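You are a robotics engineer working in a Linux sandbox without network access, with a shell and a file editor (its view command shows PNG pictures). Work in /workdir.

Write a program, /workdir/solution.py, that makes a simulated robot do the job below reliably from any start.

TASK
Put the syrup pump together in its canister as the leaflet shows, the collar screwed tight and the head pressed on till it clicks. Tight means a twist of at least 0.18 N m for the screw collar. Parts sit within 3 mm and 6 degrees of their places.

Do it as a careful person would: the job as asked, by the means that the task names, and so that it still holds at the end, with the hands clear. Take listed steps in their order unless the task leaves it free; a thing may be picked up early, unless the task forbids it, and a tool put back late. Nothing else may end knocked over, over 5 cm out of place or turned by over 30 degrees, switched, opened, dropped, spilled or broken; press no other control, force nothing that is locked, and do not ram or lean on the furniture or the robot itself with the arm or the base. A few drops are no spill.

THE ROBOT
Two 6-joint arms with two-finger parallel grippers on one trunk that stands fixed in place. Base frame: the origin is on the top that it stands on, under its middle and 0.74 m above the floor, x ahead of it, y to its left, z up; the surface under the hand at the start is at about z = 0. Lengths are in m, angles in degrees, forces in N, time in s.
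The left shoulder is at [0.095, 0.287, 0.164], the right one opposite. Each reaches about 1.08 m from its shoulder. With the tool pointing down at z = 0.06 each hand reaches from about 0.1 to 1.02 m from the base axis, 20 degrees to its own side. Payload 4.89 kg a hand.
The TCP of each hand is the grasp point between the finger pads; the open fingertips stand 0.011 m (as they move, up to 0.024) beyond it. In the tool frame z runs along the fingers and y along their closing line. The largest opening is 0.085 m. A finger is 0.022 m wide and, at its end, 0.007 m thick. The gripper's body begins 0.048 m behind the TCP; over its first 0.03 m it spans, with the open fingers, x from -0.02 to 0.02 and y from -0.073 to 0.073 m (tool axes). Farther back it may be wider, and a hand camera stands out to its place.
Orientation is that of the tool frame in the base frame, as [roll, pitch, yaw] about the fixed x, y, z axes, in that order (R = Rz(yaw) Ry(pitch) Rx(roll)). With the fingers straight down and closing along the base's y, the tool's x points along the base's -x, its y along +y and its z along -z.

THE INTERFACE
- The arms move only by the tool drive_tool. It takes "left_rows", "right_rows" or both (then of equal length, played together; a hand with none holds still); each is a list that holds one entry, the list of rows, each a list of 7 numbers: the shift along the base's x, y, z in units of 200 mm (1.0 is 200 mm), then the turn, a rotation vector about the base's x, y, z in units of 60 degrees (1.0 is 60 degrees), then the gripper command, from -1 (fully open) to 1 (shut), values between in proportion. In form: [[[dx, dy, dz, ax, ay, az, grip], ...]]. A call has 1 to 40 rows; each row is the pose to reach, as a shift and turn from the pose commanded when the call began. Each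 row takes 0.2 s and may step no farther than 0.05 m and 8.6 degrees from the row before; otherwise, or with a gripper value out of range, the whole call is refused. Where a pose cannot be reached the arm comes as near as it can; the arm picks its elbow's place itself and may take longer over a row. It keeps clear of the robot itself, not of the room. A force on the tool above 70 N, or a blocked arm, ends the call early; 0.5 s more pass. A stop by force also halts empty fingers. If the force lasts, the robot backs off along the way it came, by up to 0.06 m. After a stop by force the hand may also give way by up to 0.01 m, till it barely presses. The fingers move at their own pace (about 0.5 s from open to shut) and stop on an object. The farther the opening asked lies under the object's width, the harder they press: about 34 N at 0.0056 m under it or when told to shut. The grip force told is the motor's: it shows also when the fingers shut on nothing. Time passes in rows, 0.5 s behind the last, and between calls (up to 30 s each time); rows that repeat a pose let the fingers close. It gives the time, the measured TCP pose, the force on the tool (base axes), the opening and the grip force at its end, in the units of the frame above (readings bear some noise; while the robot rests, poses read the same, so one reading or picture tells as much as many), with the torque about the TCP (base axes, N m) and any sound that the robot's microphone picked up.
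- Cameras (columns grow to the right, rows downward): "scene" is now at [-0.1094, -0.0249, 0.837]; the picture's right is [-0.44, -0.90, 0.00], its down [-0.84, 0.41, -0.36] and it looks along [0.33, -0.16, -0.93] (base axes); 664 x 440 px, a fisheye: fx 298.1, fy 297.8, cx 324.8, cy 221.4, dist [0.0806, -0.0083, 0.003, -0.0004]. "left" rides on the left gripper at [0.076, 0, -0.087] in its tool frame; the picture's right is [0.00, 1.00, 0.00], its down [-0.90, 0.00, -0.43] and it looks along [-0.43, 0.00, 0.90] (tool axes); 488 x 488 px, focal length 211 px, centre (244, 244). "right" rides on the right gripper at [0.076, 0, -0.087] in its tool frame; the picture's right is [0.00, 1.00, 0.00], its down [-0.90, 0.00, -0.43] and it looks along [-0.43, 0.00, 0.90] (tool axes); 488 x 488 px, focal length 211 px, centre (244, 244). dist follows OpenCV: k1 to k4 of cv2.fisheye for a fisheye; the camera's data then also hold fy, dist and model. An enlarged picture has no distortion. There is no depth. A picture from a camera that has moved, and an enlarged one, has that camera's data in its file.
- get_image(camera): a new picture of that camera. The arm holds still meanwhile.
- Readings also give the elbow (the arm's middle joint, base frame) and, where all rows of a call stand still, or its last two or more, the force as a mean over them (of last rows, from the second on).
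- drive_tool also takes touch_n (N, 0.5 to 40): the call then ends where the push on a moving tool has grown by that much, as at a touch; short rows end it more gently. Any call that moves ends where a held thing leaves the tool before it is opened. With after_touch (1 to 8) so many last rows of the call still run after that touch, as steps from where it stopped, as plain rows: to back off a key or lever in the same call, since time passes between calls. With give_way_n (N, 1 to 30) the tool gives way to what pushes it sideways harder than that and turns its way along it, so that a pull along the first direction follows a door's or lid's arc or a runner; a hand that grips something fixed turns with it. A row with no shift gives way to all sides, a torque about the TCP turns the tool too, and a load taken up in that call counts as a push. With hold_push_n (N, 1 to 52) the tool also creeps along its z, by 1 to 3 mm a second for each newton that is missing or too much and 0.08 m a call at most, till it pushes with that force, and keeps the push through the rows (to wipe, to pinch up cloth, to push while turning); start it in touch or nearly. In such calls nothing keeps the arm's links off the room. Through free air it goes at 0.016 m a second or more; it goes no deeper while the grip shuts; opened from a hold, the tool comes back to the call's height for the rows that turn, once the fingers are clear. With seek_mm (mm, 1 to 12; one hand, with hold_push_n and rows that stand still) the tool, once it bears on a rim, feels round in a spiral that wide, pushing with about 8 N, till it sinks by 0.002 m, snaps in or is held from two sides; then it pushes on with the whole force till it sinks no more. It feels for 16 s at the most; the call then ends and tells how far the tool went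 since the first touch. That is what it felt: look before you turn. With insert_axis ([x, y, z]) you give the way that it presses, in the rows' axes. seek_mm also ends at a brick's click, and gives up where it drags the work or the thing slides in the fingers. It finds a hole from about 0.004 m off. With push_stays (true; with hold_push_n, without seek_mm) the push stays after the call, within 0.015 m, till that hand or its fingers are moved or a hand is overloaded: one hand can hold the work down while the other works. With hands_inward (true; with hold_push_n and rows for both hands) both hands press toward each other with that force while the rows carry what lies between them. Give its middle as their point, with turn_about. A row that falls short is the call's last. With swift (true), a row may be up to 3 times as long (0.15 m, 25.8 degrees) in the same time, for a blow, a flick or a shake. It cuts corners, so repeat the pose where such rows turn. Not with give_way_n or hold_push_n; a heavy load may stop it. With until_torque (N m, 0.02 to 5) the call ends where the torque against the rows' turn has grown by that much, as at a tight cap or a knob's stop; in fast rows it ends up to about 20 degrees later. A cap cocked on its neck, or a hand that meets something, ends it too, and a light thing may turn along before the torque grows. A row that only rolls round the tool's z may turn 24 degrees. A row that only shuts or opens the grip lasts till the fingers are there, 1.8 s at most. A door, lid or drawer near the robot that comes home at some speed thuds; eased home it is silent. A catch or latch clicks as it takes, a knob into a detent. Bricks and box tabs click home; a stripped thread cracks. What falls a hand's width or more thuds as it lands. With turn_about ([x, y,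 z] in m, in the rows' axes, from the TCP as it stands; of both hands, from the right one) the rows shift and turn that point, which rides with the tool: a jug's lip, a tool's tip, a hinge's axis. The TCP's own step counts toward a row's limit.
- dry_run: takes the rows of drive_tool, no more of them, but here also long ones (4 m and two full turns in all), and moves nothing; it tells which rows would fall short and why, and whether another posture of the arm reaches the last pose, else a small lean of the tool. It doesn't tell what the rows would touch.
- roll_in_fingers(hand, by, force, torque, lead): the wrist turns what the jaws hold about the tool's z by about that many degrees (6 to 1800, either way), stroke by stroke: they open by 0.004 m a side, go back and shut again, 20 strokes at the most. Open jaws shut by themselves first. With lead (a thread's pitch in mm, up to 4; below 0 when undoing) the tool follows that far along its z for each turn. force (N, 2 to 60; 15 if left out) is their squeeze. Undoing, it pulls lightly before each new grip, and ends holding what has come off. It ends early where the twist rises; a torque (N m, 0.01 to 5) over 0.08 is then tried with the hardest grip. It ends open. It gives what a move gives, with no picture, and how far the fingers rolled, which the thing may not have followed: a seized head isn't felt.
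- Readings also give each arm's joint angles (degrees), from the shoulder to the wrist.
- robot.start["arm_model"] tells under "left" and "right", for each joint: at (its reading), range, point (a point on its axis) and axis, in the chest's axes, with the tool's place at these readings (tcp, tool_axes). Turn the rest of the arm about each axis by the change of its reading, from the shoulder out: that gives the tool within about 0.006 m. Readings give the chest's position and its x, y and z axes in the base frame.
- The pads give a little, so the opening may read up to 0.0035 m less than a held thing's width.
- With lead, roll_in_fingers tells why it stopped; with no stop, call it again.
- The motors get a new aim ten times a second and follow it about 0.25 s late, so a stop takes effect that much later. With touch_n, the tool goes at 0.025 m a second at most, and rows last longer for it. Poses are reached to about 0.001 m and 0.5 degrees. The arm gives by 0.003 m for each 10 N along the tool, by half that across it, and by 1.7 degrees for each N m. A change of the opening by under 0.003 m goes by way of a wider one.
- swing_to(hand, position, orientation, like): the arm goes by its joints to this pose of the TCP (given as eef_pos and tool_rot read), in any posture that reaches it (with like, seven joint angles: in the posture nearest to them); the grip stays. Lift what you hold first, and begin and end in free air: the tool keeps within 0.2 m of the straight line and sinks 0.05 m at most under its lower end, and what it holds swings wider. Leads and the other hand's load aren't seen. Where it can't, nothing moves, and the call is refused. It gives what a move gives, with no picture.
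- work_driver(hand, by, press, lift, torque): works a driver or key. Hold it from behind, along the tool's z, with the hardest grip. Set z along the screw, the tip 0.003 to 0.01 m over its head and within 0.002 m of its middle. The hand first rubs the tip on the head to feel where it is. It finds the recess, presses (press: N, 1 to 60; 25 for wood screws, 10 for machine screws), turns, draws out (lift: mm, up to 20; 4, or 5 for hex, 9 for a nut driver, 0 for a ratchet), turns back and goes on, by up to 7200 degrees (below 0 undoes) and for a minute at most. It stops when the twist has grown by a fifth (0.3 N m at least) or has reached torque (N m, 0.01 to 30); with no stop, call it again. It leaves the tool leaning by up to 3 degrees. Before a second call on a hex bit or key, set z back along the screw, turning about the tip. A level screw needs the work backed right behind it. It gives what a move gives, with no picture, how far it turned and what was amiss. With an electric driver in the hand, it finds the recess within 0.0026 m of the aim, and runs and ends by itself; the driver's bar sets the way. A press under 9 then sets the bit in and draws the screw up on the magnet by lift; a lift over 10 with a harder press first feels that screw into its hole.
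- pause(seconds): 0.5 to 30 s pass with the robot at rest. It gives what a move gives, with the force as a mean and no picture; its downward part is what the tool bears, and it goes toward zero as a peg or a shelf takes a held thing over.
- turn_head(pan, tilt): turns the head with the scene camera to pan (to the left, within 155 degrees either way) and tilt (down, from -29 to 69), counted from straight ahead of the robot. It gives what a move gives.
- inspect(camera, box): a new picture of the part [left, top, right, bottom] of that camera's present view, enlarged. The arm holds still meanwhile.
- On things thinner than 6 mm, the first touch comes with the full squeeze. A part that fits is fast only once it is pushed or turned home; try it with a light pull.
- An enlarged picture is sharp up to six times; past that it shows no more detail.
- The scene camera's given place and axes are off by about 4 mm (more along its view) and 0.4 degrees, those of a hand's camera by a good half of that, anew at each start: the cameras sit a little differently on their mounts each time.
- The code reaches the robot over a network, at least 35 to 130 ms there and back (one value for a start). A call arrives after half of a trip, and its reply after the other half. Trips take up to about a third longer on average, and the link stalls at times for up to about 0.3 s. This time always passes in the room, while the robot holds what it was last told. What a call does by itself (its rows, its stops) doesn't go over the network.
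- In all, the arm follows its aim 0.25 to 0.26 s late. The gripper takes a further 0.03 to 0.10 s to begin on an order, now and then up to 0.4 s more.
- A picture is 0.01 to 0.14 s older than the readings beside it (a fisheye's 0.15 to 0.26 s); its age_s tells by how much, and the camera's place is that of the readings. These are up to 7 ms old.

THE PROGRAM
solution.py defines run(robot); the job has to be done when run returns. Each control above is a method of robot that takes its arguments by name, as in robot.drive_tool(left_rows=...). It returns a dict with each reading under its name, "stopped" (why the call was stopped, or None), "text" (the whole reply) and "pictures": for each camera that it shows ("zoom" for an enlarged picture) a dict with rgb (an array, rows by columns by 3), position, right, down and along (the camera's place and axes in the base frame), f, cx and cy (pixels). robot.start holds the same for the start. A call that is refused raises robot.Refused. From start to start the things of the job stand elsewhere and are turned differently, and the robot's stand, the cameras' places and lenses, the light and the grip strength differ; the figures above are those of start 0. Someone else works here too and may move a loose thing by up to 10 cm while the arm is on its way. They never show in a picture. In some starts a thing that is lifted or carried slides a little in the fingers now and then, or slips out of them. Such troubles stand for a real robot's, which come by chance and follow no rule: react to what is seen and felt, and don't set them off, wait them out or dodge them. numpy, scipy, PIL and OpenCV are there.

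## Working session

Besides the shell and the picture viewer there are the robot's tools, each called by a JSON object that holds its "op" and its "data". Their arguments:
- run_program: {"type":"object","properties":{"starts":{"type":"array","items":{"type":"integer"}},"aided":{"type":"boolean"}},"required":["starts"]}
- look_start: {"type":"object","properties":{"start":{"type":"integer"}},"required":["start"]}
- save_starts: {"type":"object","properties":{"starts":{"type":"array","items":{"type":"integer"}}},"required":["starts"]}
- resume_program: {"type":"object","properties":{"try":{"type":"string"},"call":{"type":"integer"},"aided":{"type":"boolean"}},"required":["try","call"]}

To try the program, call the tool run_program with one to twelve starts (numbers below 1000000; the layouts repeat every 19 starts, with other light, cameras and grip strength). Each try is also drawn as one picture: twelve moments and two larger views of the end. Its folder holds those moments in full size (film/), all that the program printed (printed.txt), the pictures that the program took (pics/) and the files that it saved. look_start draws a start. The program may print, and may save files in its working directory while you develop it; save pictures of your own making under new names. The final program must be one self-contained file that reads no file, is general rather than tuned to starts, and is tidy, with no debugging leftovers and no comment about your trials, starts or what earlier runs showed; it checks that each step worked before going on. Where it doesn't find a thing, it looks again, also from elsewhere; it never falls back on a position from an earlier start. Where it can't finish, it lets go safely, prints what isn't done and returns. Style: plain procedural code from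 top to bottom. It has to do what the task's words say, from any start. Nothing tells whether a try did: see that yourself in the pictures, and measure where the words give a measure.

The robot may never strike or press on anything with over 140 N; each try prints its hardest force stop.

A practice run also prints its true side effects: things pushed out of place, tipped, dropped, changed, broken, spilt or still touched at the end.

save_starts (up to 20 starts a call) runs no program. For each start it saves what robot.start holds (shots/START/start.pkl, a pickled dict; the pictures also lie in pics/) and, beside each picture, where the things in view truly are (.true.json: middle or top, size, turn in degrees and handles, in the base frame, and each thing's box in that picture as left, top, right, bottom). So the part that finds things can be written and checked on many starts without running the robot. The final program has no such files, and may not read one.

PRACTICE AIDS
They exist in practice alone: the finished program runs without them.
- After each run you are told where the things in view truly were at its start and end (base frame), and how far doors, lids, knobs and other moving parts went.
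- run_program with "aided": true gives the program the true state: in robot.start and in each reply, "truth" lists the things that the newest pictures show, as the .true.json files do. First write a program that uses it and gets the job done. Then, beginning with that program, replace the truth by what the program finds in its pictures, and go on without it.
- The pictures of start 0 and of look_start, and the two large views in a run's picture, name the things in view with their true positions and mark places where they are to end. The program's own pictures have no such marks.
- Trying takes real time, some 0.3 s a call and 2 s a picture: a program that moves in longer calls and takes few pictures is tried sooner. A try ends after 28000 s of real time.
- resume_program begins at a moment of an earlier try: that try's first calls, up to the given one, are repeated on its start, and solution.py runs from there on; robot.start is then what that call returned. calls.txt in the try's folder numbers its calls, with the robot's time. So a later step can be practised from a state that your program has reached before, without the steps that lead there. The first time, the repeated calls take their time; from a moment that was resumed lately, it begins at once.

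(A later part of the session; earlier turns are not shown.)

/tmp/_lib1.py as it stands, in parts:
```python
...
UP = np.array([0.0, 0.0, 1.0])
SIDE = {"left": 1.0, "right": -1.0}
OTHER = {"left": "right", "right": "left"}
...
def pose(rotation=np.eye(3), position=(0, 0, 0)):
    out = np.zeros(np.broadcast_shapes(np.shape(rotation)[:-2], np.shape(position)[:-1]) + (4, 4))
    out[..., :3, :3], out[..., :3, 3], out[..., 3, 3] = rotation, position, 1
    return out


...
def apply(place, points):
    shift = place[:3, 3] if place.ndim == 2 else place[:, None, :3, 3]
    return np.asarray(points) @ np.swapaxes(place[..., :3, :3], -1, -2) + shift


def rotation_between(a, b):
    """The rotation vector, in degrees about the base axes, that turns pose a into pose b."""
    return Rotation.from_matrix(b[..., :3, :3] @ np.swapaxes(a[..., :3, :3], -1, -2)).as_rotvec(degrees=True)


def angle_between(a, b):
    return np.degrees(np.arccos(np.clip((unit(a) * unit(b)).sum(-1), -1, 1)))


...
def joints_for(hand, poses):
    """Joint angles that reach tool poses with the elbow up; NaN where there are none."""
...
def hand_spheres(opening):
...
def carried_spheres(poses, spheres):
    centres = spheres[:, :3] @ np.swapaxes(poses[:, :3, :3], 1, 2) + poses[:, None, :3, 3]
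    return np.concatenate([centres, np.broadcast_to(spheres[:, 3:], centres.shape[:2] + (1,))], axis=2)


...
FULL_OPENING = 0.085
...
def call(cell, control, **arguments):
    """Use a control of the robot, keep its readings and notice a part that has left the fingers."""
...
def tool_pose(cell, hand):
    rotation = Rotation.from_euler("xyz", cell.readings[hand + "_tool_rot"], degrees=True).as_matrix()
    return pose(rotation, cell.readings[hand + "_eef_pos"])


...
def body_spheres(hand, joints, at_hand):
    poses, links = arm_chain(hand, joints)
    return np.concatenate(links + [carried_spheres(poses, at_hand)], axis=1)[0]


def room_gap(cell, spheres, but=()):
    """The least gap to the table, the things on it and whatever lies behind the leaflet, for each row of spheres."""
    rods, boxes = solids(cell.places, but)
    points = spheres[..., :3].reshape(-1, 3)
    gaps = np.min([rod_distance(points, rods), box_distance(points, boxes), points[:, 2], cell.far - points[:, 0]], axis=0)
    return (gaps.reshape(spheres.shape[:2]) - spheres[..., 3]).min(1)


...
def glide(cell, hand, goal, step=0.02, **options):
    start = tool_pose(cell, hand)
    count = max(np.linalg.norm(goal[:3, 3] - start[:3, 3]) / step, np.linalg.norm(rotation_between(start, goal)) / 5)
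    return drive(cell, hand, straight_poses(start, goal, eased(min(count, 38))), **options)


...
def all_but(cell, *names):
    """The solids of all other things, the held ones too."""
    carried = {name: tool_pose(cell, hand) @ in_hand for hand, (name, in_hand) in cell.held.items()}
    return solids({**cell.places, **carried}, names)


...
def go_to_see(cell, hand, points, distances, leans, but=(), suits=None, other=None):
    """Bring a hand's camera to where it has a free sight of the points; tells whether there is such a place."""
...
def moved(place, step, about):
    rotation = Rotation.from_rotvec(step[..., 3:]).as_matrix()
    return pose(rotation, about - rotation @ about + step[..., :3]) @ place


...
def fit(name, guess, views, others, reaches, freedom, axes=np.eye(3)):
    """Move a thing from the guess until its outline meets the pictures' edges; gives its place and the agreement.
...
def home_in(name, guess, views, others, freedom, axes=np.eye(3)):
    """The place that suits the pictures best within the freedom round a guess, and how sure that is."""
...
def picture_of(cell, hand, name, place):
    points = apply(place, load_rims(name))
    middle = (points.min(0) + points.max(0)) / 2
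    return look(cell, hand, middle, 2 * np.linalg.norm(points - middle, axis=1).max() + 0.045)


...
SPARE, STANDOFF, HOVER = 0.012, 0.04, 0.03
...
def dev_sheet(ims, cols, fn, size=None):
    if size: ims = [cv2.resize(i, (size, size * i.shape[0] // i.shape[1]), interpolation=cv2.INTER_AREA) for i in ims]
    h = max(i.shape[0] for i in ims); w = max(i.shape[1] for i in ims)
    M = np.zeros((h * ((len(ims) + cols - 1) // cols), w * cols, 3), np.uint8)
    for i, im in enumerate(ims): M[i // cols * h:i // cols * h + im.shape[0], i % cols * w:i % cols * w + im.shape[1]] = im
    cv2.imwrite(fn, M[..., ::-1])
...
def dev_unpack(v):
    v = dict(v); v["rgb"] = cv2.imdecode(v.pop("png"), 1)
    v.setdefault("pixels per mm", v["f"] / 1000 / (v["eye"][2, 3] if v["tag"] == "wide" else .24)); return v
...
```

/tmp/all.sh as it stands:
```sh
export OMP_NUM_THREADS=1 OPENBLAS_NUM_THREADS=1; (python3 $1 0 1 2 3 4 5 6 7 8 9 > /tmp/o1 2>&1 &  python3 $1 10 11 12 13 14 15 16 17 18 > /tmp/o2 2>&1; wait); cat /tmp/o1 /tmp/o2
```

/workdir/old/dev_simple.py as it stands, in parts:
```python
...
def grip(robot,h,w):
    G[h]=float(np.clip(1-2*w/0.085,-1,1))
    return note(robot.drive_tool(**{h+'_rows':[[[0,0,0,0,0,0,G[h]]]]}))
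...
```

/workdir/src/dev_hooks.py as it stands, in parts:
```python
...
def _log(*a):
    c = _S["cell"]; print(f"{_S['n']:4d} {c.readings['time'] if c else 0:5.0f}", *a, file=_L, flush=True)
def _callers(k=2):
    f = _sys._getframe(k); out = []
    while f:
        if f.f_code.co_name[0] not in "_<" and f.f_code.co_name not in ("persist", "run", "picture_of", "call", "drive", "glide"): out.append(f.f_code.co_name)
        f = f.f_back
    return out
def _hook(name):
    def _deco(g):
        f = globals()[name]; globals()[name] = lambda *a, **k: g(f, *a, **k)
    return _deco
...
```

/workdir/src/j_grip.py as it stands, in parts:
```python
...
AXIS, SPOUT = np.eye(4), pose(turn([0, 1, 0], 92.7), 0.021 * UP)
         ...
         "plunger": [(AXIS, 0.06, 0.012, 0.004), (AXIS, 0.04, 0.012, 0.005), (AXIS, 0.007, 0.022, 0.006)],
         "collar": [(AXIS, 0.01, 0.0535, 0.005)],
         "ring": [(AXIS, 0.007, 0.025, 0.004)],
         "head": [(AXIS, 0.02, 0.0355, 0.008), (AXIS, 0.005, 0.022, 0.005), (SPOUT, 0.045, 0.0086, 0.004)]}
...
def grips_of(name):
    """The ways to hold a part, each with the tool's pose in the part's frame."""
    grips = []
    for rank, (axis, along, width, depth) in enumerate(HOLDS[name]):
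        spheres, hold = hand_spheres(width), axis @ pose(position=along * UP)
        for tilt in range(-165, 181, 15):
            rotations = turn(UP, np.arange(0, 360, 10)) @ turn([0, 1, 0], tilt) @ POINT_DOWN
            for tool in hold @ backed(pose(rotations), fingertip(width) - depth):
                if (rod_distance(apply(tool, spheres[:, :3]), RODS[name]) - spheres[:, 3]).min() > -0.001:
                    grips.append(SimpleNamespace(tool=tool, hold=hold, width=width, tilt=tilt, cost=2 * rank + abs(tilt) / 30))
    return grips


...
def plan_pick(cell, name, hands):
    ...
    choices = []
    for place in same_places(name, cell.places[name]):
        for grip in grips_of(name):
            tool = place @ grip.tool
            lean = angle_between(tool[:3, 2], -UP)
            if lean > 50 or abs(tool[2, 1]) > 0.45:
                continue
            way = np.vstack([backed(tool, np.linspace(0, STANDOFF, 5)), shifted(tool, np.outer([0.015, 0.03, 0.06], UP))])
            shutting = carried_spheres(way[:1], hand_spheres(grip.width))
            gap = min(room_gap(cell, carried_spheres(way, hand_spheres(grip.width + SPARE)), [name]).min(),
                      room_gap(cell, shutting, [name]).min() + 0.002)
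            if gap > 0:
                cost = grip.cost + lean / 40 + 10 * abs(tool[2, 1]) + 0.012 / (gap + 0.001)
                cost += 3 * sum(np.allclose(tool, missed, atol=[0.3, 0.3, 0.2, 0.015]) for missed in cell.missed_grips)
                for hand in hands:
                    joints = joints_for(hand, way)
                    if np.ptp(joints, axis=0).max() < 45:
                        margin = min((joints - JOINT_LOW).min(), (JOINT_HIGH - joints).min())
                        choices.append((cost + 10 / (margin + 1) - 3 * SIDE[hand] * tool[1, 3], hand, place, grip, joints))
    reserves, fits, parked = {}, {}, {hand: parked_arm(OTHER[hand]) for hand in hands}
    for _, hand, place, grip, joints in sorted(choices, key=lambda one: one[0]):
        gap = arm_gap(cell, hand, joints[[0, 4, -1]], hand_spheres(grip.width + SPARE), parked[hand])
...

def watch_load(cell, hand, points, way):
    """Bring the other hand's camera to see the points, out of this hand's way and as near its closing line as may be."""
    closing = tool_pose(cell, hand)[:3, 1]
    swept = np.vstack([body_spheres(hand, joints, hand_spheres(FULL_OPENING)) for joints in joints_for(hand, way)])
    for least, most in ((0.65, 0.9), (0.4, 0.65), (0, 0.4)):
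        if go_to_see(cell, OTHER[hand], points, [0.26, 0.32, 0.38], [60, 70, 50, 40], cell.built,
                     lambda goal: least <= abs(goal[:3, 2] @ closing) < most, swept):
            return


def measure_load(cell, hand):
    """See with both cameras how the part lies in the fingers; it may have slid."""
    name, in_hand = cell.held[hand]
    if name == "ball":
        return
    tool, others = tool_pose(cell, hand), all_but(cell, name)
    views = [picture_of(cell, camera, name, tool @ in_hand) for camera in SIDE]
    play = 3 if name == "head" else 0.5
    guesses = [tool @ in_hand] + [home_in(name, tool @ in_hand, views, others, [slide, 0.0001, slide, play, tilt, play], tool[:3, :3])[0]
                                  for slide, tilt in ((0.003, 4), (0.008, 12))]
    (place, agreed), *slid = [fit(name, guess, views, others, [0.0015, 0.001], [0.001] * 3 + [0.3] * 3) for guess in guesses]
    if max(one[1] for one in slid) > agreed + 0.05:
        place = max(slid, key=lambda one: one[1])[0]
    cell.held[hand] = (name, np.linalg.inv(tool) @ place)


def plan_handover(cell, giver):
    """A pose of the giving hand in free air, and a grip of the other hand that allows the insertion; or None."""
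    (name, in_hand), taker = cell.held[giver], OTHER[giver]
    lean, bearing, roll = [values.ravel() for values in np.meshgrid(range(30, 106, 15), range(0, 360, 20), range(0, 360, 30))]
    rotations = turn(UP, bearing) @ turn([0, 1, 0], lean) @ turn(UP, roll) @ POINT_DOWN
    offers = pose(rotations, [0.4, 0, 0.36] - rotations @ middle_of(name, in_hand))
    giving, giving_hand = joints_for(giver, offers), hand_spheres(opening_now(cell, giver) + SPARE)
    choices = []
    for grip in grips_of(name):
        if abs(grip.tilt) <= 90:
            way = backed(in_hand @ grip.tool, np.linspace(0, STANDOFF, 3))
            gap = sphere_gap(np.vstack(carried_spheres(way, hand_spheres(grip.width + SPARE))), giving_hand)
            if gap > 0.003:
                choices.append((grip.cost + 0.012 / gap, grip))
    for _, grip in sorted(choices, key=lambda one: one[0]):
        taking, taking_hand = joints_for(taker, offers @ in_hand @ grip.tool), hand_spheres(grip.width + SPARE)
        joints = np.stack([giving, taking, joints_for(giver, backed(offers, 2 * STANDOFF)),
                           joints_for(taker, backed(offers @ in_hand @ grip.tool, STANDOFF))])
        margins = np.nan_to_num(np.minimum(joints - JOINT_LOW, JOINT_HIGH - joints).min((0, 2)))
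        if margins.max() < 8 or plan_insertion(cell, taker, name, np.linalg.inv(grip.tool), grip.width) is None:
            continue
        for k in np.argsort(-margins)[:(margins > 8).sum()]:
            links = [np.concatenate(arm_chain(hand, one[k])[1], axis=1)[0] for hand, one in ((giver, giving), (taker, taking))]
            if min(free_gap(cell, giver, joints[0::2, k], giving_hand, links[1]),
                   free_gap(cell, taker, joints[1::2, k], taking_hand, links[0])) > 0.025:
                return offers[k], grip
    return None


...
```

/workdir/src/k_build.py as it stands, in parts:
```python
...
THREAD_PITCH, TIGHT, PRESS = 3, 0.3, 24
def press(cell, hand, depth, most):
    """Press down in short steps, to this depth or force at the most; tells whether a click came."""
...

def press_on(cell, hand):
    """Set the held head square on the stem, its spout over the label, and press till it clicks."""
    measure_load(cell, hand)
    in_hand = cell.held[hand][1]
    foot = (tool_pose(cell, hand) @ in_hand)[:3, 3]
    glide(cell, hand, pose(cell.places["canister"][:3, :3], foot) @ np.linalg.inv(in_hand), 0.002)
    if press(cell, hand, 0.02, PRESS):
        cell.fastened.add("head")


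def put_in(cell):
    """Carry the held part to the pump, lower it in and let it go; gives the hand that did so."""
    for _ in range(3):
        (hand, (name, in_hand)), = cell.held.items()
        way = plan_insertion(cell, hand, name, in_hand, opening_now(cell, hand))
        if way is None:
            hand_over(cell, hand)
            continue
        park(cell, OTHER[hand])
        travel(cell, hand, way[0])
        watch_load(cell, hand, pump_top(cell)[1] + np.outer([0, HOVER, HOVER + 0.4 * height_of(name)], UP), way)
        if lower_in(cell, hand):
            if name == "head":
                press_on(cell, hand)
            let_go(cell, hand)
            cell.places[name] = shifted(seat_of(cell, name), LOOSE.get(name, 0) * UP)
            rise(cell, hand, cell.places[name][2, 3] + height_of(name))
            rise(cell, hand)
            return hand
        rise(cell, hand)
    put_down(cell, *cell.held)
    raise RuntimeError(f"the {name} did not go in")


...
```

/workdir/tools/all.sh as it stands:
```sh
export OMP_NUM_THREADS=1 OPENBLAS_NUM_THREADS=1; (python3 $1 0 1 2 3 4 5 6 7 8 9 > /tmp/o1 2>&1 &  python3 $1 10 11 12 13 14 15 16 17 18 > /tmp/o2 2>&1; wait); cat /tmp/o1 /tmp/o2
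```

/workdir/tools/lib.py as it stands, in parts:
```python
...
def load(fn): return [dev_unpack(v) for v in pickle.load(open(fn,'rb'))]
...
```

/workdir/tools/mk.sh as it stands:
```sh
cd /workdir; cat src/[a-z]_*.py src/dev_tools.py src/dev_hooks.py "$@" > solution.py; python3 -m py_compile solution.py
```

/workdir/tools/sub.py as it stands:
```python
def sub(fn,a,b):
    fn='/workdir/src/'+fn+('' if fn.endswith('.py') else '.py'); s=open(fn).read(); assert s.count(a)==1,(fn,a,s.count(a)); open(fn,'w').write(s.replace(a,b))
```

```bash
cd /workdir; cp -r src old/src_ctx5; python3 - <<'E'
exec(open('tools/sub.py').read())
sub('j_grip','''         "collar": [(AXIS, 0.01, 0.0535, 0.005)],
         "ring": [(AXIS, 0.007, 0.025, 0.004)],''','''         "collar": [(AXIS, 0.01, 0.0535, 0.005), (AXIS, 0.012, 0.0535, 0.003)],
         "ring": [(AXIS, 0.007, 0.025, 0.004), (AXIS, 0.009, 0.025, 0.002)],''')
sub('j_grip','''                    grips.append(SimpleNamespace(tool=tool, hold=hold, width=width, tilt=tilt, cost=2 * rank + abs(tilt) / 30))''',
'''                    spout_aside = (1 - tool[0, 0]) / 2 + 4 * tool[0, 1] ** 2 if name == "head" else 0
                    cost = 2 * rank + abs(tilt) / 30 + spout_aside
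                    grips.append(SimpleNamespace(tool=tool, hold=hold, width=width, tilt=tilt, cost=cost))''')
sub('j_grip','''room_gap(cell, shutting, [name]).min() + 0.002)''','''room_gap(cell, shutting, [name]).min() - 0.001)''')
sub('j_grip','''def watch_load(cell, hand, points, way):
    """Bring the other hand's camera to see the points, out of this hand's way and as near its closing line as may be."""
    closing = tool_pose(cell, hand)[:3, 1]
    swept = np.vstack([body_spheres(hand, joints, hand_spheres(FULL_OPENING)) for joints in joints_for(hand, way)])
    for least, most in ((0.65, 0.9), (0.4, 0.65), (0, 0.4)):
        if go_to_see(cell, OTHER[hand], points, [0.26, 0.32, 0.38], [60, 70, 50, 40], cell.built,
                     lambda goal: least <= abs(goal[:3, 2] @ closing) < most, swept):
            return
''','''def watch_load(cell, hand, points, way, unlike=UP):
    """Bring the other hand's camera to see the points, out of this hand's way and as near its closing line as may be."""
    closing = tool_pose(cell, hand)[:3, 1]
    swept = np.vstack([body_spheres(hand, joints, hand_spheres(FULL_OPENING)) for joints in joints_for(hand, way)])
    for least, most in ((0.65, 0.9), (0.4, 0.65), (0, 0.4)):
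        if go_to_see(cell, OTHER[hand], points, [0.26, 0.32, 0.38], [60, 70, 50, 40], cell.built,
                     lambda goal: least <= abs(goal[:3, 2] @ closing) < most and angle_between(goal[:3, 2], unlike) > 40, swept):
            return
''')
s=open('src/j_grip.py').read()
a=s.index('def measure_load'); b=s.index('def plan_handover')
s=s[:a]+'''def measure_load(cell, hand, earlier=()):
    """See with both cameras how the part lies in the fingers; gives the pictures.

    A part may slide and turn between the pads, and the head, held by its rim, may also cock sideways.
    The spring's slanting coils can pass for a tilt, so it takes clearer signs there."""
    name, in_hand = cell.held[hand]
    if name == "ball":
        return []
    tool, others = tool_pose(cell, hand), all_but(cell, name)
    axes, views = tool[:3, :3], [*earlier, *(picture_of(cell, camera, name, tool @ in_hand) for camera in SIDE)]
    play, gain = 6 if name == "head" else 0.5, 0.15 if name == "spring" else 0.025
    cocked = np.outer(np.radians([0, -play, play]), [0, 0, 0, *axes[:, 0]])
    place, agreed = fit(name, tool @ in_hand, views, others, [0.0015, 0.001], [0.001] * 3 + [0.3] * 3)
    for slide, tilt in ((0.003, 4), (0.008, 12), (0.003, 4)):
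        slid = home_in(name, place, views, others, [slide, 0.0004 * play, slide, play, tilt, play], axes)[0]
        for guess in [*moved(place, cocked, tool[:3, 3]), slid]:
            found = fit(name, guess, views, others, [0.003, 0.002, 0.001, 0.001], [0.002] * 3 + [play, 3, play], axes)
            if found[1] > agreed + gain:
                place, agreed = found
    cell.held[hand] = (name, np.linalg.inv(tool) @ place)
    return views


'''+s[b:]
open('src/j_grip.py','w').write(s)
s=open('src/k_build.py').read()
a=s.index('def press_on'); b=s.index('def put_in')
s=s[:a]+'''def press_on(cell, hand, way):
    """Set the held head square on the stem, its spout over the label, and press till it clicks."""
    for _ in range(4):
        views = measure_load(cell, hand)
        spout = apply(tool_pose(cell, hand) @ cell.held[hand][1], [[0.04, 0, 0.024], [0.066, 0, 0.022]])
        watch_load(cell, hand, spout, way, tool_pose(cell, OTHER[hand])[:3, 2])
        measure_load(cell, hand, views)
        in_hand = cell.held[hand][1]
        place = tool_pose(cell, hand) @ in_hand
        square_on = pose(cell.places["canister"][:3, :3], place[:3, 3])
        glide(cell, hand, square_on @ np.linalg.inv(in_hand), 0.002)
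        if np.linalg.norm(rotation_between(place, square_on)) < 2.5:
            break
    if press(cell, hand, 0.02, PRESS):
        cell.fastened.add("head")


'''+s[b:]
s=s.replace("press_on(cell, hand)\n","press_on(cell, hand, way)\n")
open('src/k_build.py','w').write(s)
E
time bash tools/all.sh tools/plan.py | cut -c1-330
```

```text
0 bar l t-75 l11 g6.7 a70  | there is no room to grip the ball | spr l t15 l16 g25.6 a43  | plu l t90 l5 g1.9 a62  | col r t0 l0 g7.9 a54  | rin r t0 l1 g7.0 a70  | hea r t0 l1 g6.8 a82  14
1 bar l t-75 l11 g8.1 a82  | there is no room to grip the ball | spr l t0 l1 g28.9 a82  | plu l t105 l10 g3.8 a39 NOINS | HO z[-0.5 -0.5 -0.7] t0 | col r t-15 l15 g9.6 a47  | rin r t0 l3 g4.5 a46  | hea r t0 l1 g13.6 a82  15
2 bar l t90 l3 g10.5 a82  | there is no room to grip the ball | spr l t15 l16 g26.8 a31  | plu l t0 l0 g55.0 a82  | col r t0 l0 g7.9 a82  | rin r t15 l16 g5.1 a47  | hea r t-15 l15 g12.1 a82  12
3 bar l t-75 l16 g3.5 a82  | there is no room to grip the ball | spr l t0 l2 g26.8 a82  | plu l t0 l0 g47.5 a82  | col r t-15 l15 g6.3 a67  | rin r t0 l0 g6.6 a82  | hea r t0 l15 g14.3 a82  12
4 bar l t-75 l3 g7.5 a80  | bal l t0 l0 g5.5 a55  | spr l t0 l1 g22.5 a82  | plu l t0 l0 g52.8 a82  | col r t0 l1 g7.8 a64  | rin r t0 l0 g6.9 a65  | hea r t0 l1 g13.5 a82  13
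5 bar l t-75 l10 g9.3 a57  | bal l t-15 l15 g4.8 a76  | spr l t15 l16 g11.8 a60  | plu l t0 l1 g36.0 a57  | col r t0 l0 g8.4 a82  | rin r t0 l1 g4.6 a82  | hea r t0 l1 g14.5 a58  12
6 bar l t90 l5 g7.8 a73  | there is no room to grip the ball | spr l t0 l3 g13.9 a82  | plu l t0 l1 g45.8 a82  | col r t0 l0 g8.2 a82  | rin r t0 l1 g4.5 a82  | hea r t0 l0 g14.2 a46  16
7 bar l t-75 l11 g7.9 a55  | there is no room to grip the ball | spr l t0 l1 g26.0 a82  | plu l t0 l0 g27.8 a82  | col r t0 l1 g6.7 a82  | rin l t0 l0 g8.0 a80  | hea r t-15 l15 g8.1 a77  13
8 bar l t-75 l16 g8.7 a59  | bal l t0 l0 g5.5 a49  | spr l t15 l17 g25.6 a39  | plu l t0 l0 g43.4 a21  | col r t-30 l30 g6.9 a40  | rin r t15 l15 g6.0 a68  | hea r t0 l1 g13.4 a82  16
9 bar l t-75 l11 g8.1 a70  | there is no room to grip the ball | spr l t0 l2 g27.0 a82  | plu l t0 l0 g46.3 a82  | col r t0 l1 g6.4 a82  | rin r t0 l1 g8.2 a82  | hea r t0 l12 g13.9 a82  13
10 bar r t-75 l10 g7.1 a82  | there is no room to grip the ball | spr l t0 l2 g27.8 a82  | plu l t0 l0 g56.2 a82  | col r t-30 l30 g7.0 a46  | rin r t0 l1 g6.5 a40  | hea r t-165 l15 g16.7 a80 NOINS | HO z[ 0.2  0.9 -0.5] t-15 19
11 bar l t90 l4 g8.8 a82  | there is no room to grip the ball | spr l t0 l1 g29.1 a82  | plu l t105 l10 g2.9 a44 NOINS | HO z[-0.5 -0.5 -0.7] t0 | col r t0 l1 g7.2 a82  | rin r t0 l1 g8.0 a61  | hea r t-15 l16 g12.0 a39  14
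12 bar l t90 l4 g9.5 a67  | there is no room to grip the ball | spr l t0 l2 g17.0 a82  | plu l t0 l0 g54.4 a82  | col r t45 l33 g4.6 a50  | rin r t0 l1 g4.4 a82  | hea r t0 l10 g15.1 a78  12
13 bar r t90 l0 g5.7 a80  | there is no room to grip the ball | spr l t0 l1 g28.5 a82  | plu l t0 l0 g55.3 a82  | col r t0 l0 g7.8 a82  | rin r t0 l0 g7.8 a82  | hea r t15 l15 g11.0 a45  15
14 bar l t-75 l10 g7.1 a58  | there is no room to grip the ball | spr l t0 l1 g27.9 a79  | plu l t0 l0 g54.6 a82  | col r t0 l1 g7.2 a43  | rin r t0 l0 g5.8 a65  | hea r t-15 l15 g4.4 a64  12
15 bar l t120 l29 g4.2 a36 NOINS | HO z[ 0.8 -0.3 -0.5] t-75 | there is no room to grip the ball | spr l t0 l1 g28.6 a49  | plu l t0 l0 g51.0 a71  | col r t0 l13 g8.3 a82  | rin l t0 l0 g7.9 a68  | hea r t30 l26 g4.3 a38  16
16 bar r t90 l1 g6.0 a82  | there is no room to grip the ball | spr r t0 l1 g26.3 a82  | plu l t0 l0 g32.1 a82  | col r t15 l14 g8.2 a25  | rin r t0 l1 g7.4 a80  | hea r t15 l15 g10.8 a39  12
17 bar l t-75 l10 g6.0 a78  | there is no room to grip the ball | spr l t0 l8 g19.3 a82  | plu l t0 l1 g45.9 a82  | col r t0 l0 g6.9 a80  | rin r t0 l1 g7.2 a65  | hea r t0 l1 g14.0 a82  14
18 bar l t-75 l10 g7.2 a82  | there is no room to grip the ball | spr l t0 l1 g27.1 a82  | plu l t0 l0 g11.0 a82  | col r t0 l1 g6.8 a74  | rin r t-15 l15 g6.2 a46  | hea r t0 l1 g13.2 a80  12
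real	2m19.081s
user	4m4.042s
sys	0m21.602s
```

```bash
cd /workdir; python3 - <<'E'
exec(open('tools/sub.py').read())
sub('j_grip','''            shutting = carried_spheres(way[:1], hand_spheres(grip.width))
            gap = min(room_gap(cell, carried_spheres(way, hand_spheres(grip.width + SPARE)), [name]).min(),
                      room_gap(cell, shutting, [name]).min() - 0.001)
            if gap > 0:
                cost = grip.cost + lean / 40 + 10 * abs(tool[2, 1]) + 0.012 / (gap + 0.001)
''','''            shut_gap = room_gap(cell, carried_spheres(way[:1], hand_spheres(grip.width)), [name]).min()
            gap = min(room_gap(cell, carried_spheres(way, hand_spheres(grip.width + SPARE)), [name]).min(), shut_gap + 0.001)
            if gap > 0:
                cost = grip.cost + lean / 40 + 10 * abs(tool[2, 1]) + 0.012 / (gap + 0.001) + 3000 * max(0.002 - shut_gap, 0)
''')
E
time bash tools/all.sh tools/plan.py | cut -c1-330 | sed 's/ a[0-9]* //g'
```

```text
0 bar l t-75 l11 g6.7 | bal l t0 l0 g5.3 | spr l t15 l16 g25.6 | plu l t90 l5 g1.9 | col r t0 l0 g7.9 | rin r t0 l1 g3.0 | hea r t0 l1 g6.8 16
1 bar l t-75 l11 g8.1 | bal l t0 l0 g5.0 | spr l t0 l1 g28.9 | plu l t105 l10 g3.8NOINS | HO z[-0.5 -0.5 -0.7] t0 | col r t-15 l15 g5.6 | rin r t0 l3 g4.5 | hea r t0 l1 g13.6 18
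2 bar l t90 l3 g10.5 | bal l t0 l0 g5.0 | spr l t15 l16 g26.8 | plu l t0 l0 g55.0 | col r t0 l0 g7.8 | rin r t15 l16 g5.1 | hea r t-15 l15 g12.1 14
3 bar l t-75 l16 g3.5 | bal l t0 l0 g5.0 | spr l t0 l2 g26.5 | plu l t0 l0 g47.5 | col r t-15 l15 g6.3 | rin r t0 l0 g6.6 | hea r t0 l15 g14.3 14
4 bar l t-75 l3 g7.5 | bal l t0 l0 g5.5 | spr l t0 l1 g22.5 | plu l t0 l0 g52.8 | col r t0 l1 g7.8 | rin r t0 l0 g6.9 | hea r t0 l1 g13.5 16
5 bar l t-75 l10 g9.3 | bal l t-15 l15 g4.8 | spr l t15 l16 g11.8 | plu l t0 l1 g36.0 | col r t0 l0 g8.1 | rin r t0 l1 g4.6 | hea r t0 l1 g14.5 13
6 bar l t90 l5 g7.8 | bal l t0 l0 g5.4 | spr l t0 l3 g13.9 | plu l t0 l1 g45.8 | col r t0 l0 g8.0 | rin r t0 l1 g4.5 | hea r t0 l0 g14.2 15
7 bar l t-75 l11 g7.9 | bal l t0 l0 g5.3 | spr l t0 l1 g26.0 | plu l t0 l0 g27.8 | col r t0 l1 g6.7 | rin l t0 l0 g4.0 | hea r t-15 l15 g8.1 12
8 bar l t-75 l16 g8.7 | bal l t0 l0 g5.5 | spr l t15 l17 g25.6 | plu l t0 l0 g43.4 | col r t-30 l30 g6.9 | rin r t-15 l15 g5.9 | hea r t0 l1 g13.4 15
9 bar l t-75 l11 g8.1 | bal l t0 l0 g4.6 | spr l t0 l2 g27.0 | plu l t0 l0 g46.3 | col r t0 l1 g6.4 | rin r t0 l1 g4.2 | hea r t0 l12 g13.9 12
10 bar r t-75 l10 g7.1 | bal l t0 l0 g5.1 | spr l t0 l2 g27.8 | plu l t0 l0 g56.2 | col r t-30 l30 g7.0 | rin r t0 l1 g6.5 | hea r t-165 l15 g16.7NOINS | HO z[ 0.2  0.9 -0.5] t-15 21
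11 bar l t-75 l11 g8.0 | bal l t0 l0 g5.4 | spr l t0 l1 g29.1 | plu l t105 l10 g2.9NOINS | HO z[-0.5 -0.5 -0.7] t0 | col r t0 l1 g7.2 | rin r t0 l1 g4.0 | hea r t-15 l16 g12.0 16
12 bar l t90 l4 g9.5 | bal l t0 l0 g4.8 | spr l t0 l2 g17.0 | plu l t0 l0 g54.4 | col r t45 l33 g4.6 | rin r t0 l1 g4.4 | hea r t0 l10 g15.1 13
13 bar l t-75 l15 g3.7 | bal l t0 l0 g5.3 | spr l t0 l1 g28.5 | plu l t0 l0 g55.3 | col r t0 l0 g7.8 | rin r t0 l0 g3.8 | hea r t15 l15 g11.0 14
14 bar l t-75 l10 g7.1 | bal l t0 l0 g4.9 | spr l t0 l1 g27.9 | plu l t0 l0 g54.6 | col r t0 l1 g7.2 | rin r t0 l0 g5.8 | hea r t-15 l15 g4.4 13
15 bar l t120 l29 g4.2NOINS | HO z[ 0.8 -0.3 -0.5] t-75 | bal l t0 l0 g5.2 | spr l t0 l1 g28.6 | plu l t0 l0 g51.0 | col r t0 l13 g8.3 | rin l t0 l0 g3.9 | hea r t30 l26 g4.0 13
16 bar l t-75 l16 g3.9 | bal l t0 l0 g3.5 | spr r t0 l1 g26.3 | plu l t0 l0 g32.1 | col r t15 l14 g8.2 | rin r t0 l1 g3.4 | hea r t15 l15 g10.8 13
17 bar l t-75 l10 g6.0 | bal l t0 l0 g5.1 | spr l t0 l8 g19.3 | plu l t0 l1 g45.9 | col r t0 l0 g6.9 | rin r t0 l1 g3.2 | hea r t0 l1 g14.0 12
18 bar l t-75 l10 g7.2 | bal l t0 l0 g5.3 | spr l t0 l1 g27.1 | plu l t0 l0 g11.0 | col r t0 l1 g6.8 | rin r t-15 l15 g6.2 | hea r t0 l1 g13.2 12
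real	2m26.533s
user	4m16.944s
sys	0m17.497s
```

```bash
cd /workdir; cat > src/dev_drop.py <<'E'

import os as _os
_RNG = np.random.default_rng(list(_os.urandom(4)))
_TODROP = {"ball", str(_RNG.choice(["spring", "plunger", "ring"]))}
@_hook("drive")
def _(f, cell, hand, poses, **k):
    c = _callers()
    if hand in cell.held and cell.held[hand][0] in _TODROP and c[:2] == ["travel", "put_in"]:
        name = cell.held[hand][0]; _TODROP.discard(name)
        n = int(_RNG.integers(1, max(len(poses) - 3, 2))); start = tool_pose(cell, hand); poses = poses[:n + 2]
        rows = np.column_stack([(poses[:, :3, 3] - start[:3, 3]) / 0.2, rotation_between(start, poses) / 60, np.ones(len(poses))])
        rows[n:, 6] = 1 - 2 * (cell.held_width[hand] + .008) / FULL_OPENING
        _log("  TESTDROP", name, poses[n - 1, :3, 3] * 1000, "step", (poses[n, :3, 3] - poses[n - 1, :3, 3]) * 1000)
        call(cell, "drive_tool", **{hand + "_rows": [rows.tolist()]})
        return f(cell, hand, tool_pose(cell, hand))
    return f(cell, hand, poses, **k)
E
bash tools/mk.sh src/dev_drop.py
```

```text
(no output)
```

{"op": "run_program", "data": {"starts": [19,22,26,31,37], "aided": true}}

```text
start 19: the program ran to its end; ended at 436 s after 335 calls; force stops 0; side effects: none; picture: runs/025_start19/film.png
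truly, at the start (base frame, m): syrup canister middle [0.372, 0.05, 0.072], turned -165.0 degrees; pump barrel middle [0.374, 0.18, 0.015], turned 80.0 degrees; steel spring middle [0.131, 0.205, 0.021], turned 9.0 degrees; pump plunger middle [0.462, 0.159, 0.009], turned -178.0 degrees; portion ring middle [0.431, -0.07, 0.007], turned 164.0 degrees; screw collar middle [0.247, -0.198, 0.025], turned 158.0 degrees; pump head middle [0.223, -0.104, 0.015], turned -99.0 degrees; leaflet middle [0.592, 0.103, 0.133], turned -91.0 degrees; parts board middle [0.308, -0.259, 0.017], turned -102.0 degrees; parts board middle [0.358, 0.32, 0.042], turned -90.0 degrees
truly, at the end (base frame, m): syrup canister middle [0.372, 0.05, 0.072], turned -165.0 degrees; pump barrel middle [0.372, 0.05, 0.093], turned -26.0 degrees; steel spring middle [0.131, 0.205, 0.021], turned 9.0 degrees; pump plunger middle [0.462, 0.159, 0.009], turned -178.0 degrees; portion ring middle [0.431, -0.07, 0.007], turned 164.0 degrees; screw collar middle [0.247, -0.198, 0.025], turned 158.0 degrees; pump head middle [0.223, -0.104, 0.015], turned -99.0 degrees
Trouble: the ball slipped out of the fingers.
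Trouble: there is no room to grip the ball.
Trouble: there is no room to grip the ball.
Trouble: there is no room to grip the ball.
Trouble: there is no room to grip the ball.
Trouble: there is no room to grip the ball.
Giving up, as the step failed again and again. Not done: ball, spring, plunger, collar, ring, head.

start 22: the program ran to its end; ended at 441 s after 328 calls; force stops 0; side effects: none; picture: runs/025_start22/film.png
truly, at the start (base frame, m): syrup canister middle [0.4, 0.022, 0.072], turned -3.0 degrees; pump barrel middle [0.419, 0.232, 0.022], turned 86.0 degrees; steel spring middle [0.226, 0.091, 0.021], turned 146.0 degrees; pump plunger middle [0.276, 0.071, 0.038], turned -94.0 degrees; portion ring middle [0.246, -0.051, 0.007], turned -113.0 degrees; screw collar middle [0.235, -0.28, 0.025], turned -60.0 degrees; pump head middle [0.461, -0.311, 0.018], turned 60.0 degrees; leaflet middle [0.602, 0.103, 0.133], turned -93.0 degrees; parts board middle [0.307, -0.271, 0.017], turned -77.0 degrees; parts board middle [0.341, 0.334, 0.042], turned -94.0 degrees
truly, at the end (base frame, m): syrup canister middle [0.4, 0.022, 0.072], turned -3.0 degrees; pump barrel middle [0.4, 0.021, 0.093], turned 119.0 degrees; steel spring middle [0.226, 0.091, 0.021], turned 146.0 degrees; pump plunger middle [0.276, 0.071, 0.038], turned -94.0 degrees; portion ring middle [0.246, -0.051, 0.007], turned -113.0 degrees; screw collar middle [0.235, -0.28, 0.025], turned -60.0 degrees; pump head middle [0.461, -0.311, 0.018], turned 60.0 degrees
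Trouble: the ball slipped out of the fingers.
Trouble: there is no room to grip the ball.
Trouble: there is no room to grip the ball.
Trouble: there is no room to grip the ball.
Trouble: there is no room to grip the ball.
Trouble: there is no room to grip the ball.
Giving up, as the step failed again and again. Not done: ball, spring, plunger, collar, ring, head.

start 26: the program ran to its end; ended at 967 s after 548 calls; force stops 0; side effects: none; picture: runs/025_start26/film.png
truly, at the start (base frame, m): syrup canister middle [0.19, -0.061, 0.072], turned 171.0 degrees; pump barrel middle [0.207, 0.278, 0.023], turned -72.0 degrees; steel spring middle [0.398, 0.253, 0.029], turned 105.0 degrees; pump plunger middle [0.384, 0.191, 0.046], turned -129.0 degrees; portion ring middle [0.316, 0.019, 0.007], turned 7.0 degrees; screw collar middle [0.379, -0.172, 0.017], turned -119.0 degrees; pump head middle [0.333, -0.442, 0.023], turned 116.0 degrees; leaflet middle [0.568, -0.067, 0.133], turned -90.0 degrees; parts board middle [0.301, 0.186, 0.042], turned -89.0 degrees
truly, at the end (base frame, m): syrup canister middle [0.19, -0.062, 0.072], turned 173.0 degrees; steel spring middle [0.189, -0.061, 0.113], turned -63.0 degrees; pump plunger middle [0.19, -0.061, 0.172], turned 111.0 degrees; portion ring middle [0.19, -0.061, 0.169], turned 24.0 degrees; screw collar middle [0.19, -0.062, 0.146], turned 74.0 degrees; pump head middle [0.194, -0.032, 0.212], turned 173.0 degrees
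Trouble: the ball slipped out of the fingers.
Trouble: the plunger slipped out of the fingers.
The pump is put together.

start 31: the program ran to its end; ended at 491 s after 356 calls; force stops 0; side effects: none; picture: runs/025_start31/film.png
truly, at the start (base frame, m): syrup canister middle [0.296, -0.026, 0.072], turned 111.0 degrees; pump barrel middle [0.217, 0.155, 0.023], turned 62.0 degrees; steel spring middle [0.428, 0.245, 0.029], turned -47.0 degrees; pump plunger middle [0.422, 0.305, 0.046], turned 170.0 degrees; portion ring middle [0.376, -0.251, 0.015], turned -3.0 degrees; screw collar middle [0.2, -0.277, 0.021], turned -63.0 degrees; pump head middle [0.266, -0.203, 0.017], turned -163.0 degrees; leaflet middle [0.607, -0.059, 0.133], turned -87.0 degrees; parts board middle [0.348, -0.34, 0.017], turned -82.0 degrees
truly, at the end (base frame, m): syrup canister middle [0.296, -0.026, 0.072], turned 111.0 degrees; pump barrel middle [0.296, -0.025, 0.093], turned -124.0 degrees; valve ball middle [0.299, 0.059, 0.007], turned -60.0 degrees; steel spring middle [0.428, 0.245, 0.029], turned -47.0 degrees; pump plunger middle [0.422, 0.305, 0.046], turned 170.0 degrees; portion ring middle [0.376, -0.251, 0.015], turned -3.0 degrees; screw collar middle [0.2, -0.277, 0.021], turned -63.0 degrees; pump head middle [0.266, -0.203, 0.017], turned -163.0 degrees
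Trouble: the ball slipped out of the fingers.
Trouble: there is no room to grip the ball.
Trouble: there is no room to grip the ball.
Trouble: the fingers missed the ball.
Trouble: there is no room to grip the ball.
Trouble: there is no room to grip the ball.
Giving up, as the step failed again and again. Not done: ball, spring, plunger, collar, ring, head.

start 37: the program ran to its end; ended at 985 s after 583 calls; force stops 0; side effects: none; picture: runs/025_start37/film.png
truly, at the start (base frame, m): syrup canister middle [0.246, -0.057, 0.072], turned 129.0 degrees; pump barrel middle [0.548, 0.341, 0.015], turned 33.0 degrees; valve ball middle [0.319, 0.179, 0.027], turned -91.0 degrees; steel spring middle [0.442, 0.027, 0.021], turned -47.0 degrees; pump plunger middle [0.458, 0.183, 0.046], turned -77.0 degrees; portion ring middle [0.207, -0.301, 0.015], turned 89.0 degrees; screw collar middle [0.397, -0.105, 0.017], turned 32.0 degrees; pump head middle [0.34, -0.274, 0.023], turned -164.0 degrees; leaflet middle [0.613, -0.018, 0.133], turned -86.0 degrees; parts board middle [0.36, 0.238, 0.042], turned -91.0 degrees; parts board middle [0.322, -0.297, 0.017], turned -84.0 degrees
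truly, at the end (base frame, m): syrup canister middle [0.246, -0.057, 0.072], turned 129.0 degrees; pump barrel middle [0.247, -0.057, 0.093], turned -172.0 degrees; steel spring middle [0.246, -0.057, 0.113], turned 176.0 degrees; pump plunger middle [0.247, -0.057, 0.172], turned -132.0 degrees; portion ring middle [0.247, -0.057, 0.169], turned -147.0 degrees; screw collar middle [0.246, -0.057, 0.146], turned 112.0 degrees; pump head middle [0.27, -0.039, 0.212], turned 129.0 degrees
Trouble: the ball slipped out of the fingers.
Trouble: the plunger slipped out of the fingers.
Trouble: the ring slipped out of the fingers.
The pump is put together.
```

```bash
cd /workdir; for s in 19 22 26 31 37; do echo "== $s"; grep -E "TESTDROP| ball [0-9]|TROUBLE|thud" runs/025_start$s/log.txt | sed -n '/TESTDROP/,$p' | head -12 | cut -c1-150; done
```

```text
== 19
 156   251   TESTDROP ball [353.4 187.8 231.3] step [  5.5 -17.3   0.1]
 157   253   ! ['travel'] ['heard: thud']
 158   254   TROUBLE the ball slipped out of the fingers ['put_in', 'travel', 'drive', 'call']
 190   276     find_between ['survey'] ball 0.33 at [426.  96.   6.] tilt 0.0 err [ 68. -82.  -1.] ttilt 16
 193   285   TROUBLE there is no room to grip the ball ['pick_up', 'plan_pick']
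 225   312     find_between ['find_at'] ball 0.30 at [424.   98.5   6. ] tilt 0.0 err [ 66.  -79.5  -1. ] ttilt 16
 225   312     find_at ['survey'] ball 0.30 at [424.   98.5   6. ] tilt 0.0 err [ 66.  -79.5  -1. ] ttilt 16
 228   321   TROUBLE there is no room to grip the ball ['pick_up', 'plan_pick']
 260   348     find_between ['find_at'] ball 0.29 at [426.5  96.    6. ] tilt 0.0 err [ 68.5 -82.   -1. ] ttilt 16
 260   348     find_at ['survey'] ball 0.29 at [426.5  96.    6. ] tilt 0.0 err [ 68.5 -82.   -1. ] ttilt 16
 263   356   TROUBLE there is no room to grip the ball ['pick_up', 'plan_pick']
 295   384     find_between ['find_at'] ball 0.33 at [425.5  96.5   6. ] tilt 0.0 err [ 67.5 -81.5  -1. ] ttilt 16
== 22
 149   253   TESTDROP ball [340.5 223.8 237.8] step [ 5.2 -8.   1.3]
 150   256   ! ['travel'] ['heard: thud']
 151   257   TROUBLE the ball slipped out of the fingers ['put_in', 'travel', 'drive', 'call']
 183   280     find_between ['survey'] ball 0.40 at [346. -26.   6.] tilt 0.0 err [300.  83.  -1.] ttilt 29
 186   289   TROUBLE there is no room to grip the ball ['pick_up', 'plan_pick']
 218   318     find_between ['find_at'] ball 0.43 at [342.5 -21.5   6. ] tilt 0.0 err [296.5  87.5  -1. ] ttilt 29
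 218   318     find_at ['survey'] ball 0.43 at [342.5 -21.5   6. ] tilt 0.0 err [296.5  87.5  -1. ] ttilt 29
 221   326   TROUBLE there is no room to grip the ball ['pick_up', 'plan_pick']
 253   354     find_between ['find_at'] ball 0.41 at [340.  -18.5   6. ] tilt 0.0 err [294.   90.5  -1. ] ttilt 29
 253   354     find_at ['survey'] ball 0.41 at [340.  -18.5   6. ] tilt 0.0 err [294.   90.5  -1. ] ttilt 29
 256   362   TROUBLE there is no room to grip the ball ['pick_up', 'plan_pick']
 288   390     find_between ['find_at'] ball 0.42 at [340.5 -18.5   6. ] tilt 0.0 err [294.5  90.5  -1. ] ttilt 29
== 26
 154   257   TESTDROP ball [251.   65.8 223. ] step [-2.4 -8.8  0.3]
 155   260   ! ['travel'] ['heard: thud']
 156   261   TROUBLE the ball slipped out of the fingers ['put_in', 'travel', 'drive', 'call']
 188   283     find_between ['survey'] ball 0.42 at [248.  58.   6.] tilt 0.0 err [-3. -2. -1.] ttilt 12
 196   305     find_between ['find_at'] ball 0.41 at [250.  57.   6.] tilt 0.0 err [-1. -3. -1.] ttilt 12
 196   305     find_at ['locate'] ball 0.41 at [250.  57.   6.] tilt 0.0 err [-1. -3. -1.] ttilt 12
 196   305     find_between ['locate'] ball 0.41 at [250.  57.   6.] tilt 0.0 err [-1. -3. -1.] ttilt 12
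 200   312     find_between ['find_at'] ball 0.32 at [251.   54.5   6. ] tilt 0.0 err [ 0.  -5.5 -1. ] ttilt 12
 200   312     find_at ['take_hold'] ball 0.32 at [251.   54.5   6. ] tilt 0.0 err [ 0.  -5.5 -1. ] ttilt 12
 299   468   TESTDROP plunger [371.3 156.1 277.2] step [ -4.6 -12.    0. ]
 300   470   ! ['travel'] ['heard: thud']
 301   471   ! ['travel'] ['heard: thud']
== 31
 142   252   TESTDROP ball [300.8  77.6 226.2] step [  1.1 -19.4  -0.4]
 143   254   ! ['travel'] ['heard: thud']
 144   255   TROUBLE the ball slipped out of the fingers ['put_in', 'travel', 'drive', 'call']
 176   277     find_between ['survey'] ball 0.34 at [250. -80.   6.] tilt 0.0 err [ -49. -139.   -1.] ttilt 13
 179   286   TROUBLE there is no room to grip the ball ['pick_up', 'plan_pick']
 211   312     find_between ['find_at'] ball 0.15 at [256.5 -86.    6. ] tilt 0.0 err [ -42.5 -145.    -1. ] ttilt 13
 211   312     find_at ['survey'] ball 0.15 at [256.5 -86.    6. ] tilt 0.0 err [ -42.5 -145.    -1. ] ttilt 13
 211   312     find_between ['survey'] ball 0.33 at [296.  60.   6.] tilt 0.0 err [-3.  1. -1.] ttilt 13
 219   336     find_between ['find_at'] ball 0.25 at [304.   60.5   6. ] tilt 0.0 err [ 5.   1.5 -1. ] ttilt 13
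 219   336     find_at ['locate'] ball 0.25 at [304.   60.5   6. ] tilt 0.0 err [ 5.   1.5 -1. ] ttilt 13
 219   336     find_between ['locate'] ball 0.29 at [286.5  45.    6. ] tilt 0.0 err [-12.5 -14.   -1. ] ttilt 13
 220   336   TROUBLE there is no room to grip the ball ['pick_up', 'plan_pick']
== 37
 148   243   TESTDROP ball [309.9  78.2 225.3] step [ -7.5 -26.7  -0.2]
 149   245   ! ['travel'] ['heard: thud']
 150   246   TROUBLE the ball slipped out of the fingers ['put_in', 'travel', 'drive', 'call']
 182   266     find_between ['survey'] ball 0.39 at [302.  40.   6.] tilt 0.0 err [-2. -2. -1.] ttilt 69
 190   289     find_between ['find_at'] ball 0.37 at [304.5  38.5   6. ] tilt 0.0 err [ 0.5 -3.5 -1. ] ttilt 69
 190   289     find_at ['locate'] ball 0.37 at [304.5  38.5   6. ] tilt 0.0 err [ 0.5 -3.5 -1. ] ttilt 69
 190   289     find_between ['locate'] ball 0.37 at [304.5  38.5   6. ] tilt 0.0 err [ 0.5 -3.5 -1. ] ttilt 69
 194   294     find_between ['find_at'] ball 0.33 at [306.   39.5   6. ] tilt 0.0 err [ 2.  -2.5 -1. ] ttilt 69
 194   294     find_at ['take_hold'] ball 0.33 at [306.   39.5   6. ] tilt 0.0 err [ 2.  -2.5 -1. ] ttilt 69
 281   424   ! ['travel'] ['heard: thud', 'stopped in row 9 (left hand): the held thing left the tool; the commanded pose is now the measured one']
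 281   424   TROUBLE the plunger slipped out of the fingers ['put_in', 'travel', 'drive', 'call']
 438   755   TESTDROP ring [ 252.7 -236.7  283.6] step [ 3.4  9.9 -0.7]
```

```bash
cd /workdir; cat > /tmp/v.py <<'E'
exec(open('/workdir/tools/lib.py').read())
ims=[]
for s in (19,22,31):
    V=[p for p in pickle.load(open(f'runs/025_start{s}/views.pkl','rb')) if 'take_stock' in p['tag'] and p['tag'].startswith('survey')]
    for p in V[:2]: ims.append(dev_unpack(p)['rgb'])
dev_sheet(ims,2,'/tmp/show.png',900)
E
python3 /tmp/v.py
```

```text
(no output)
```

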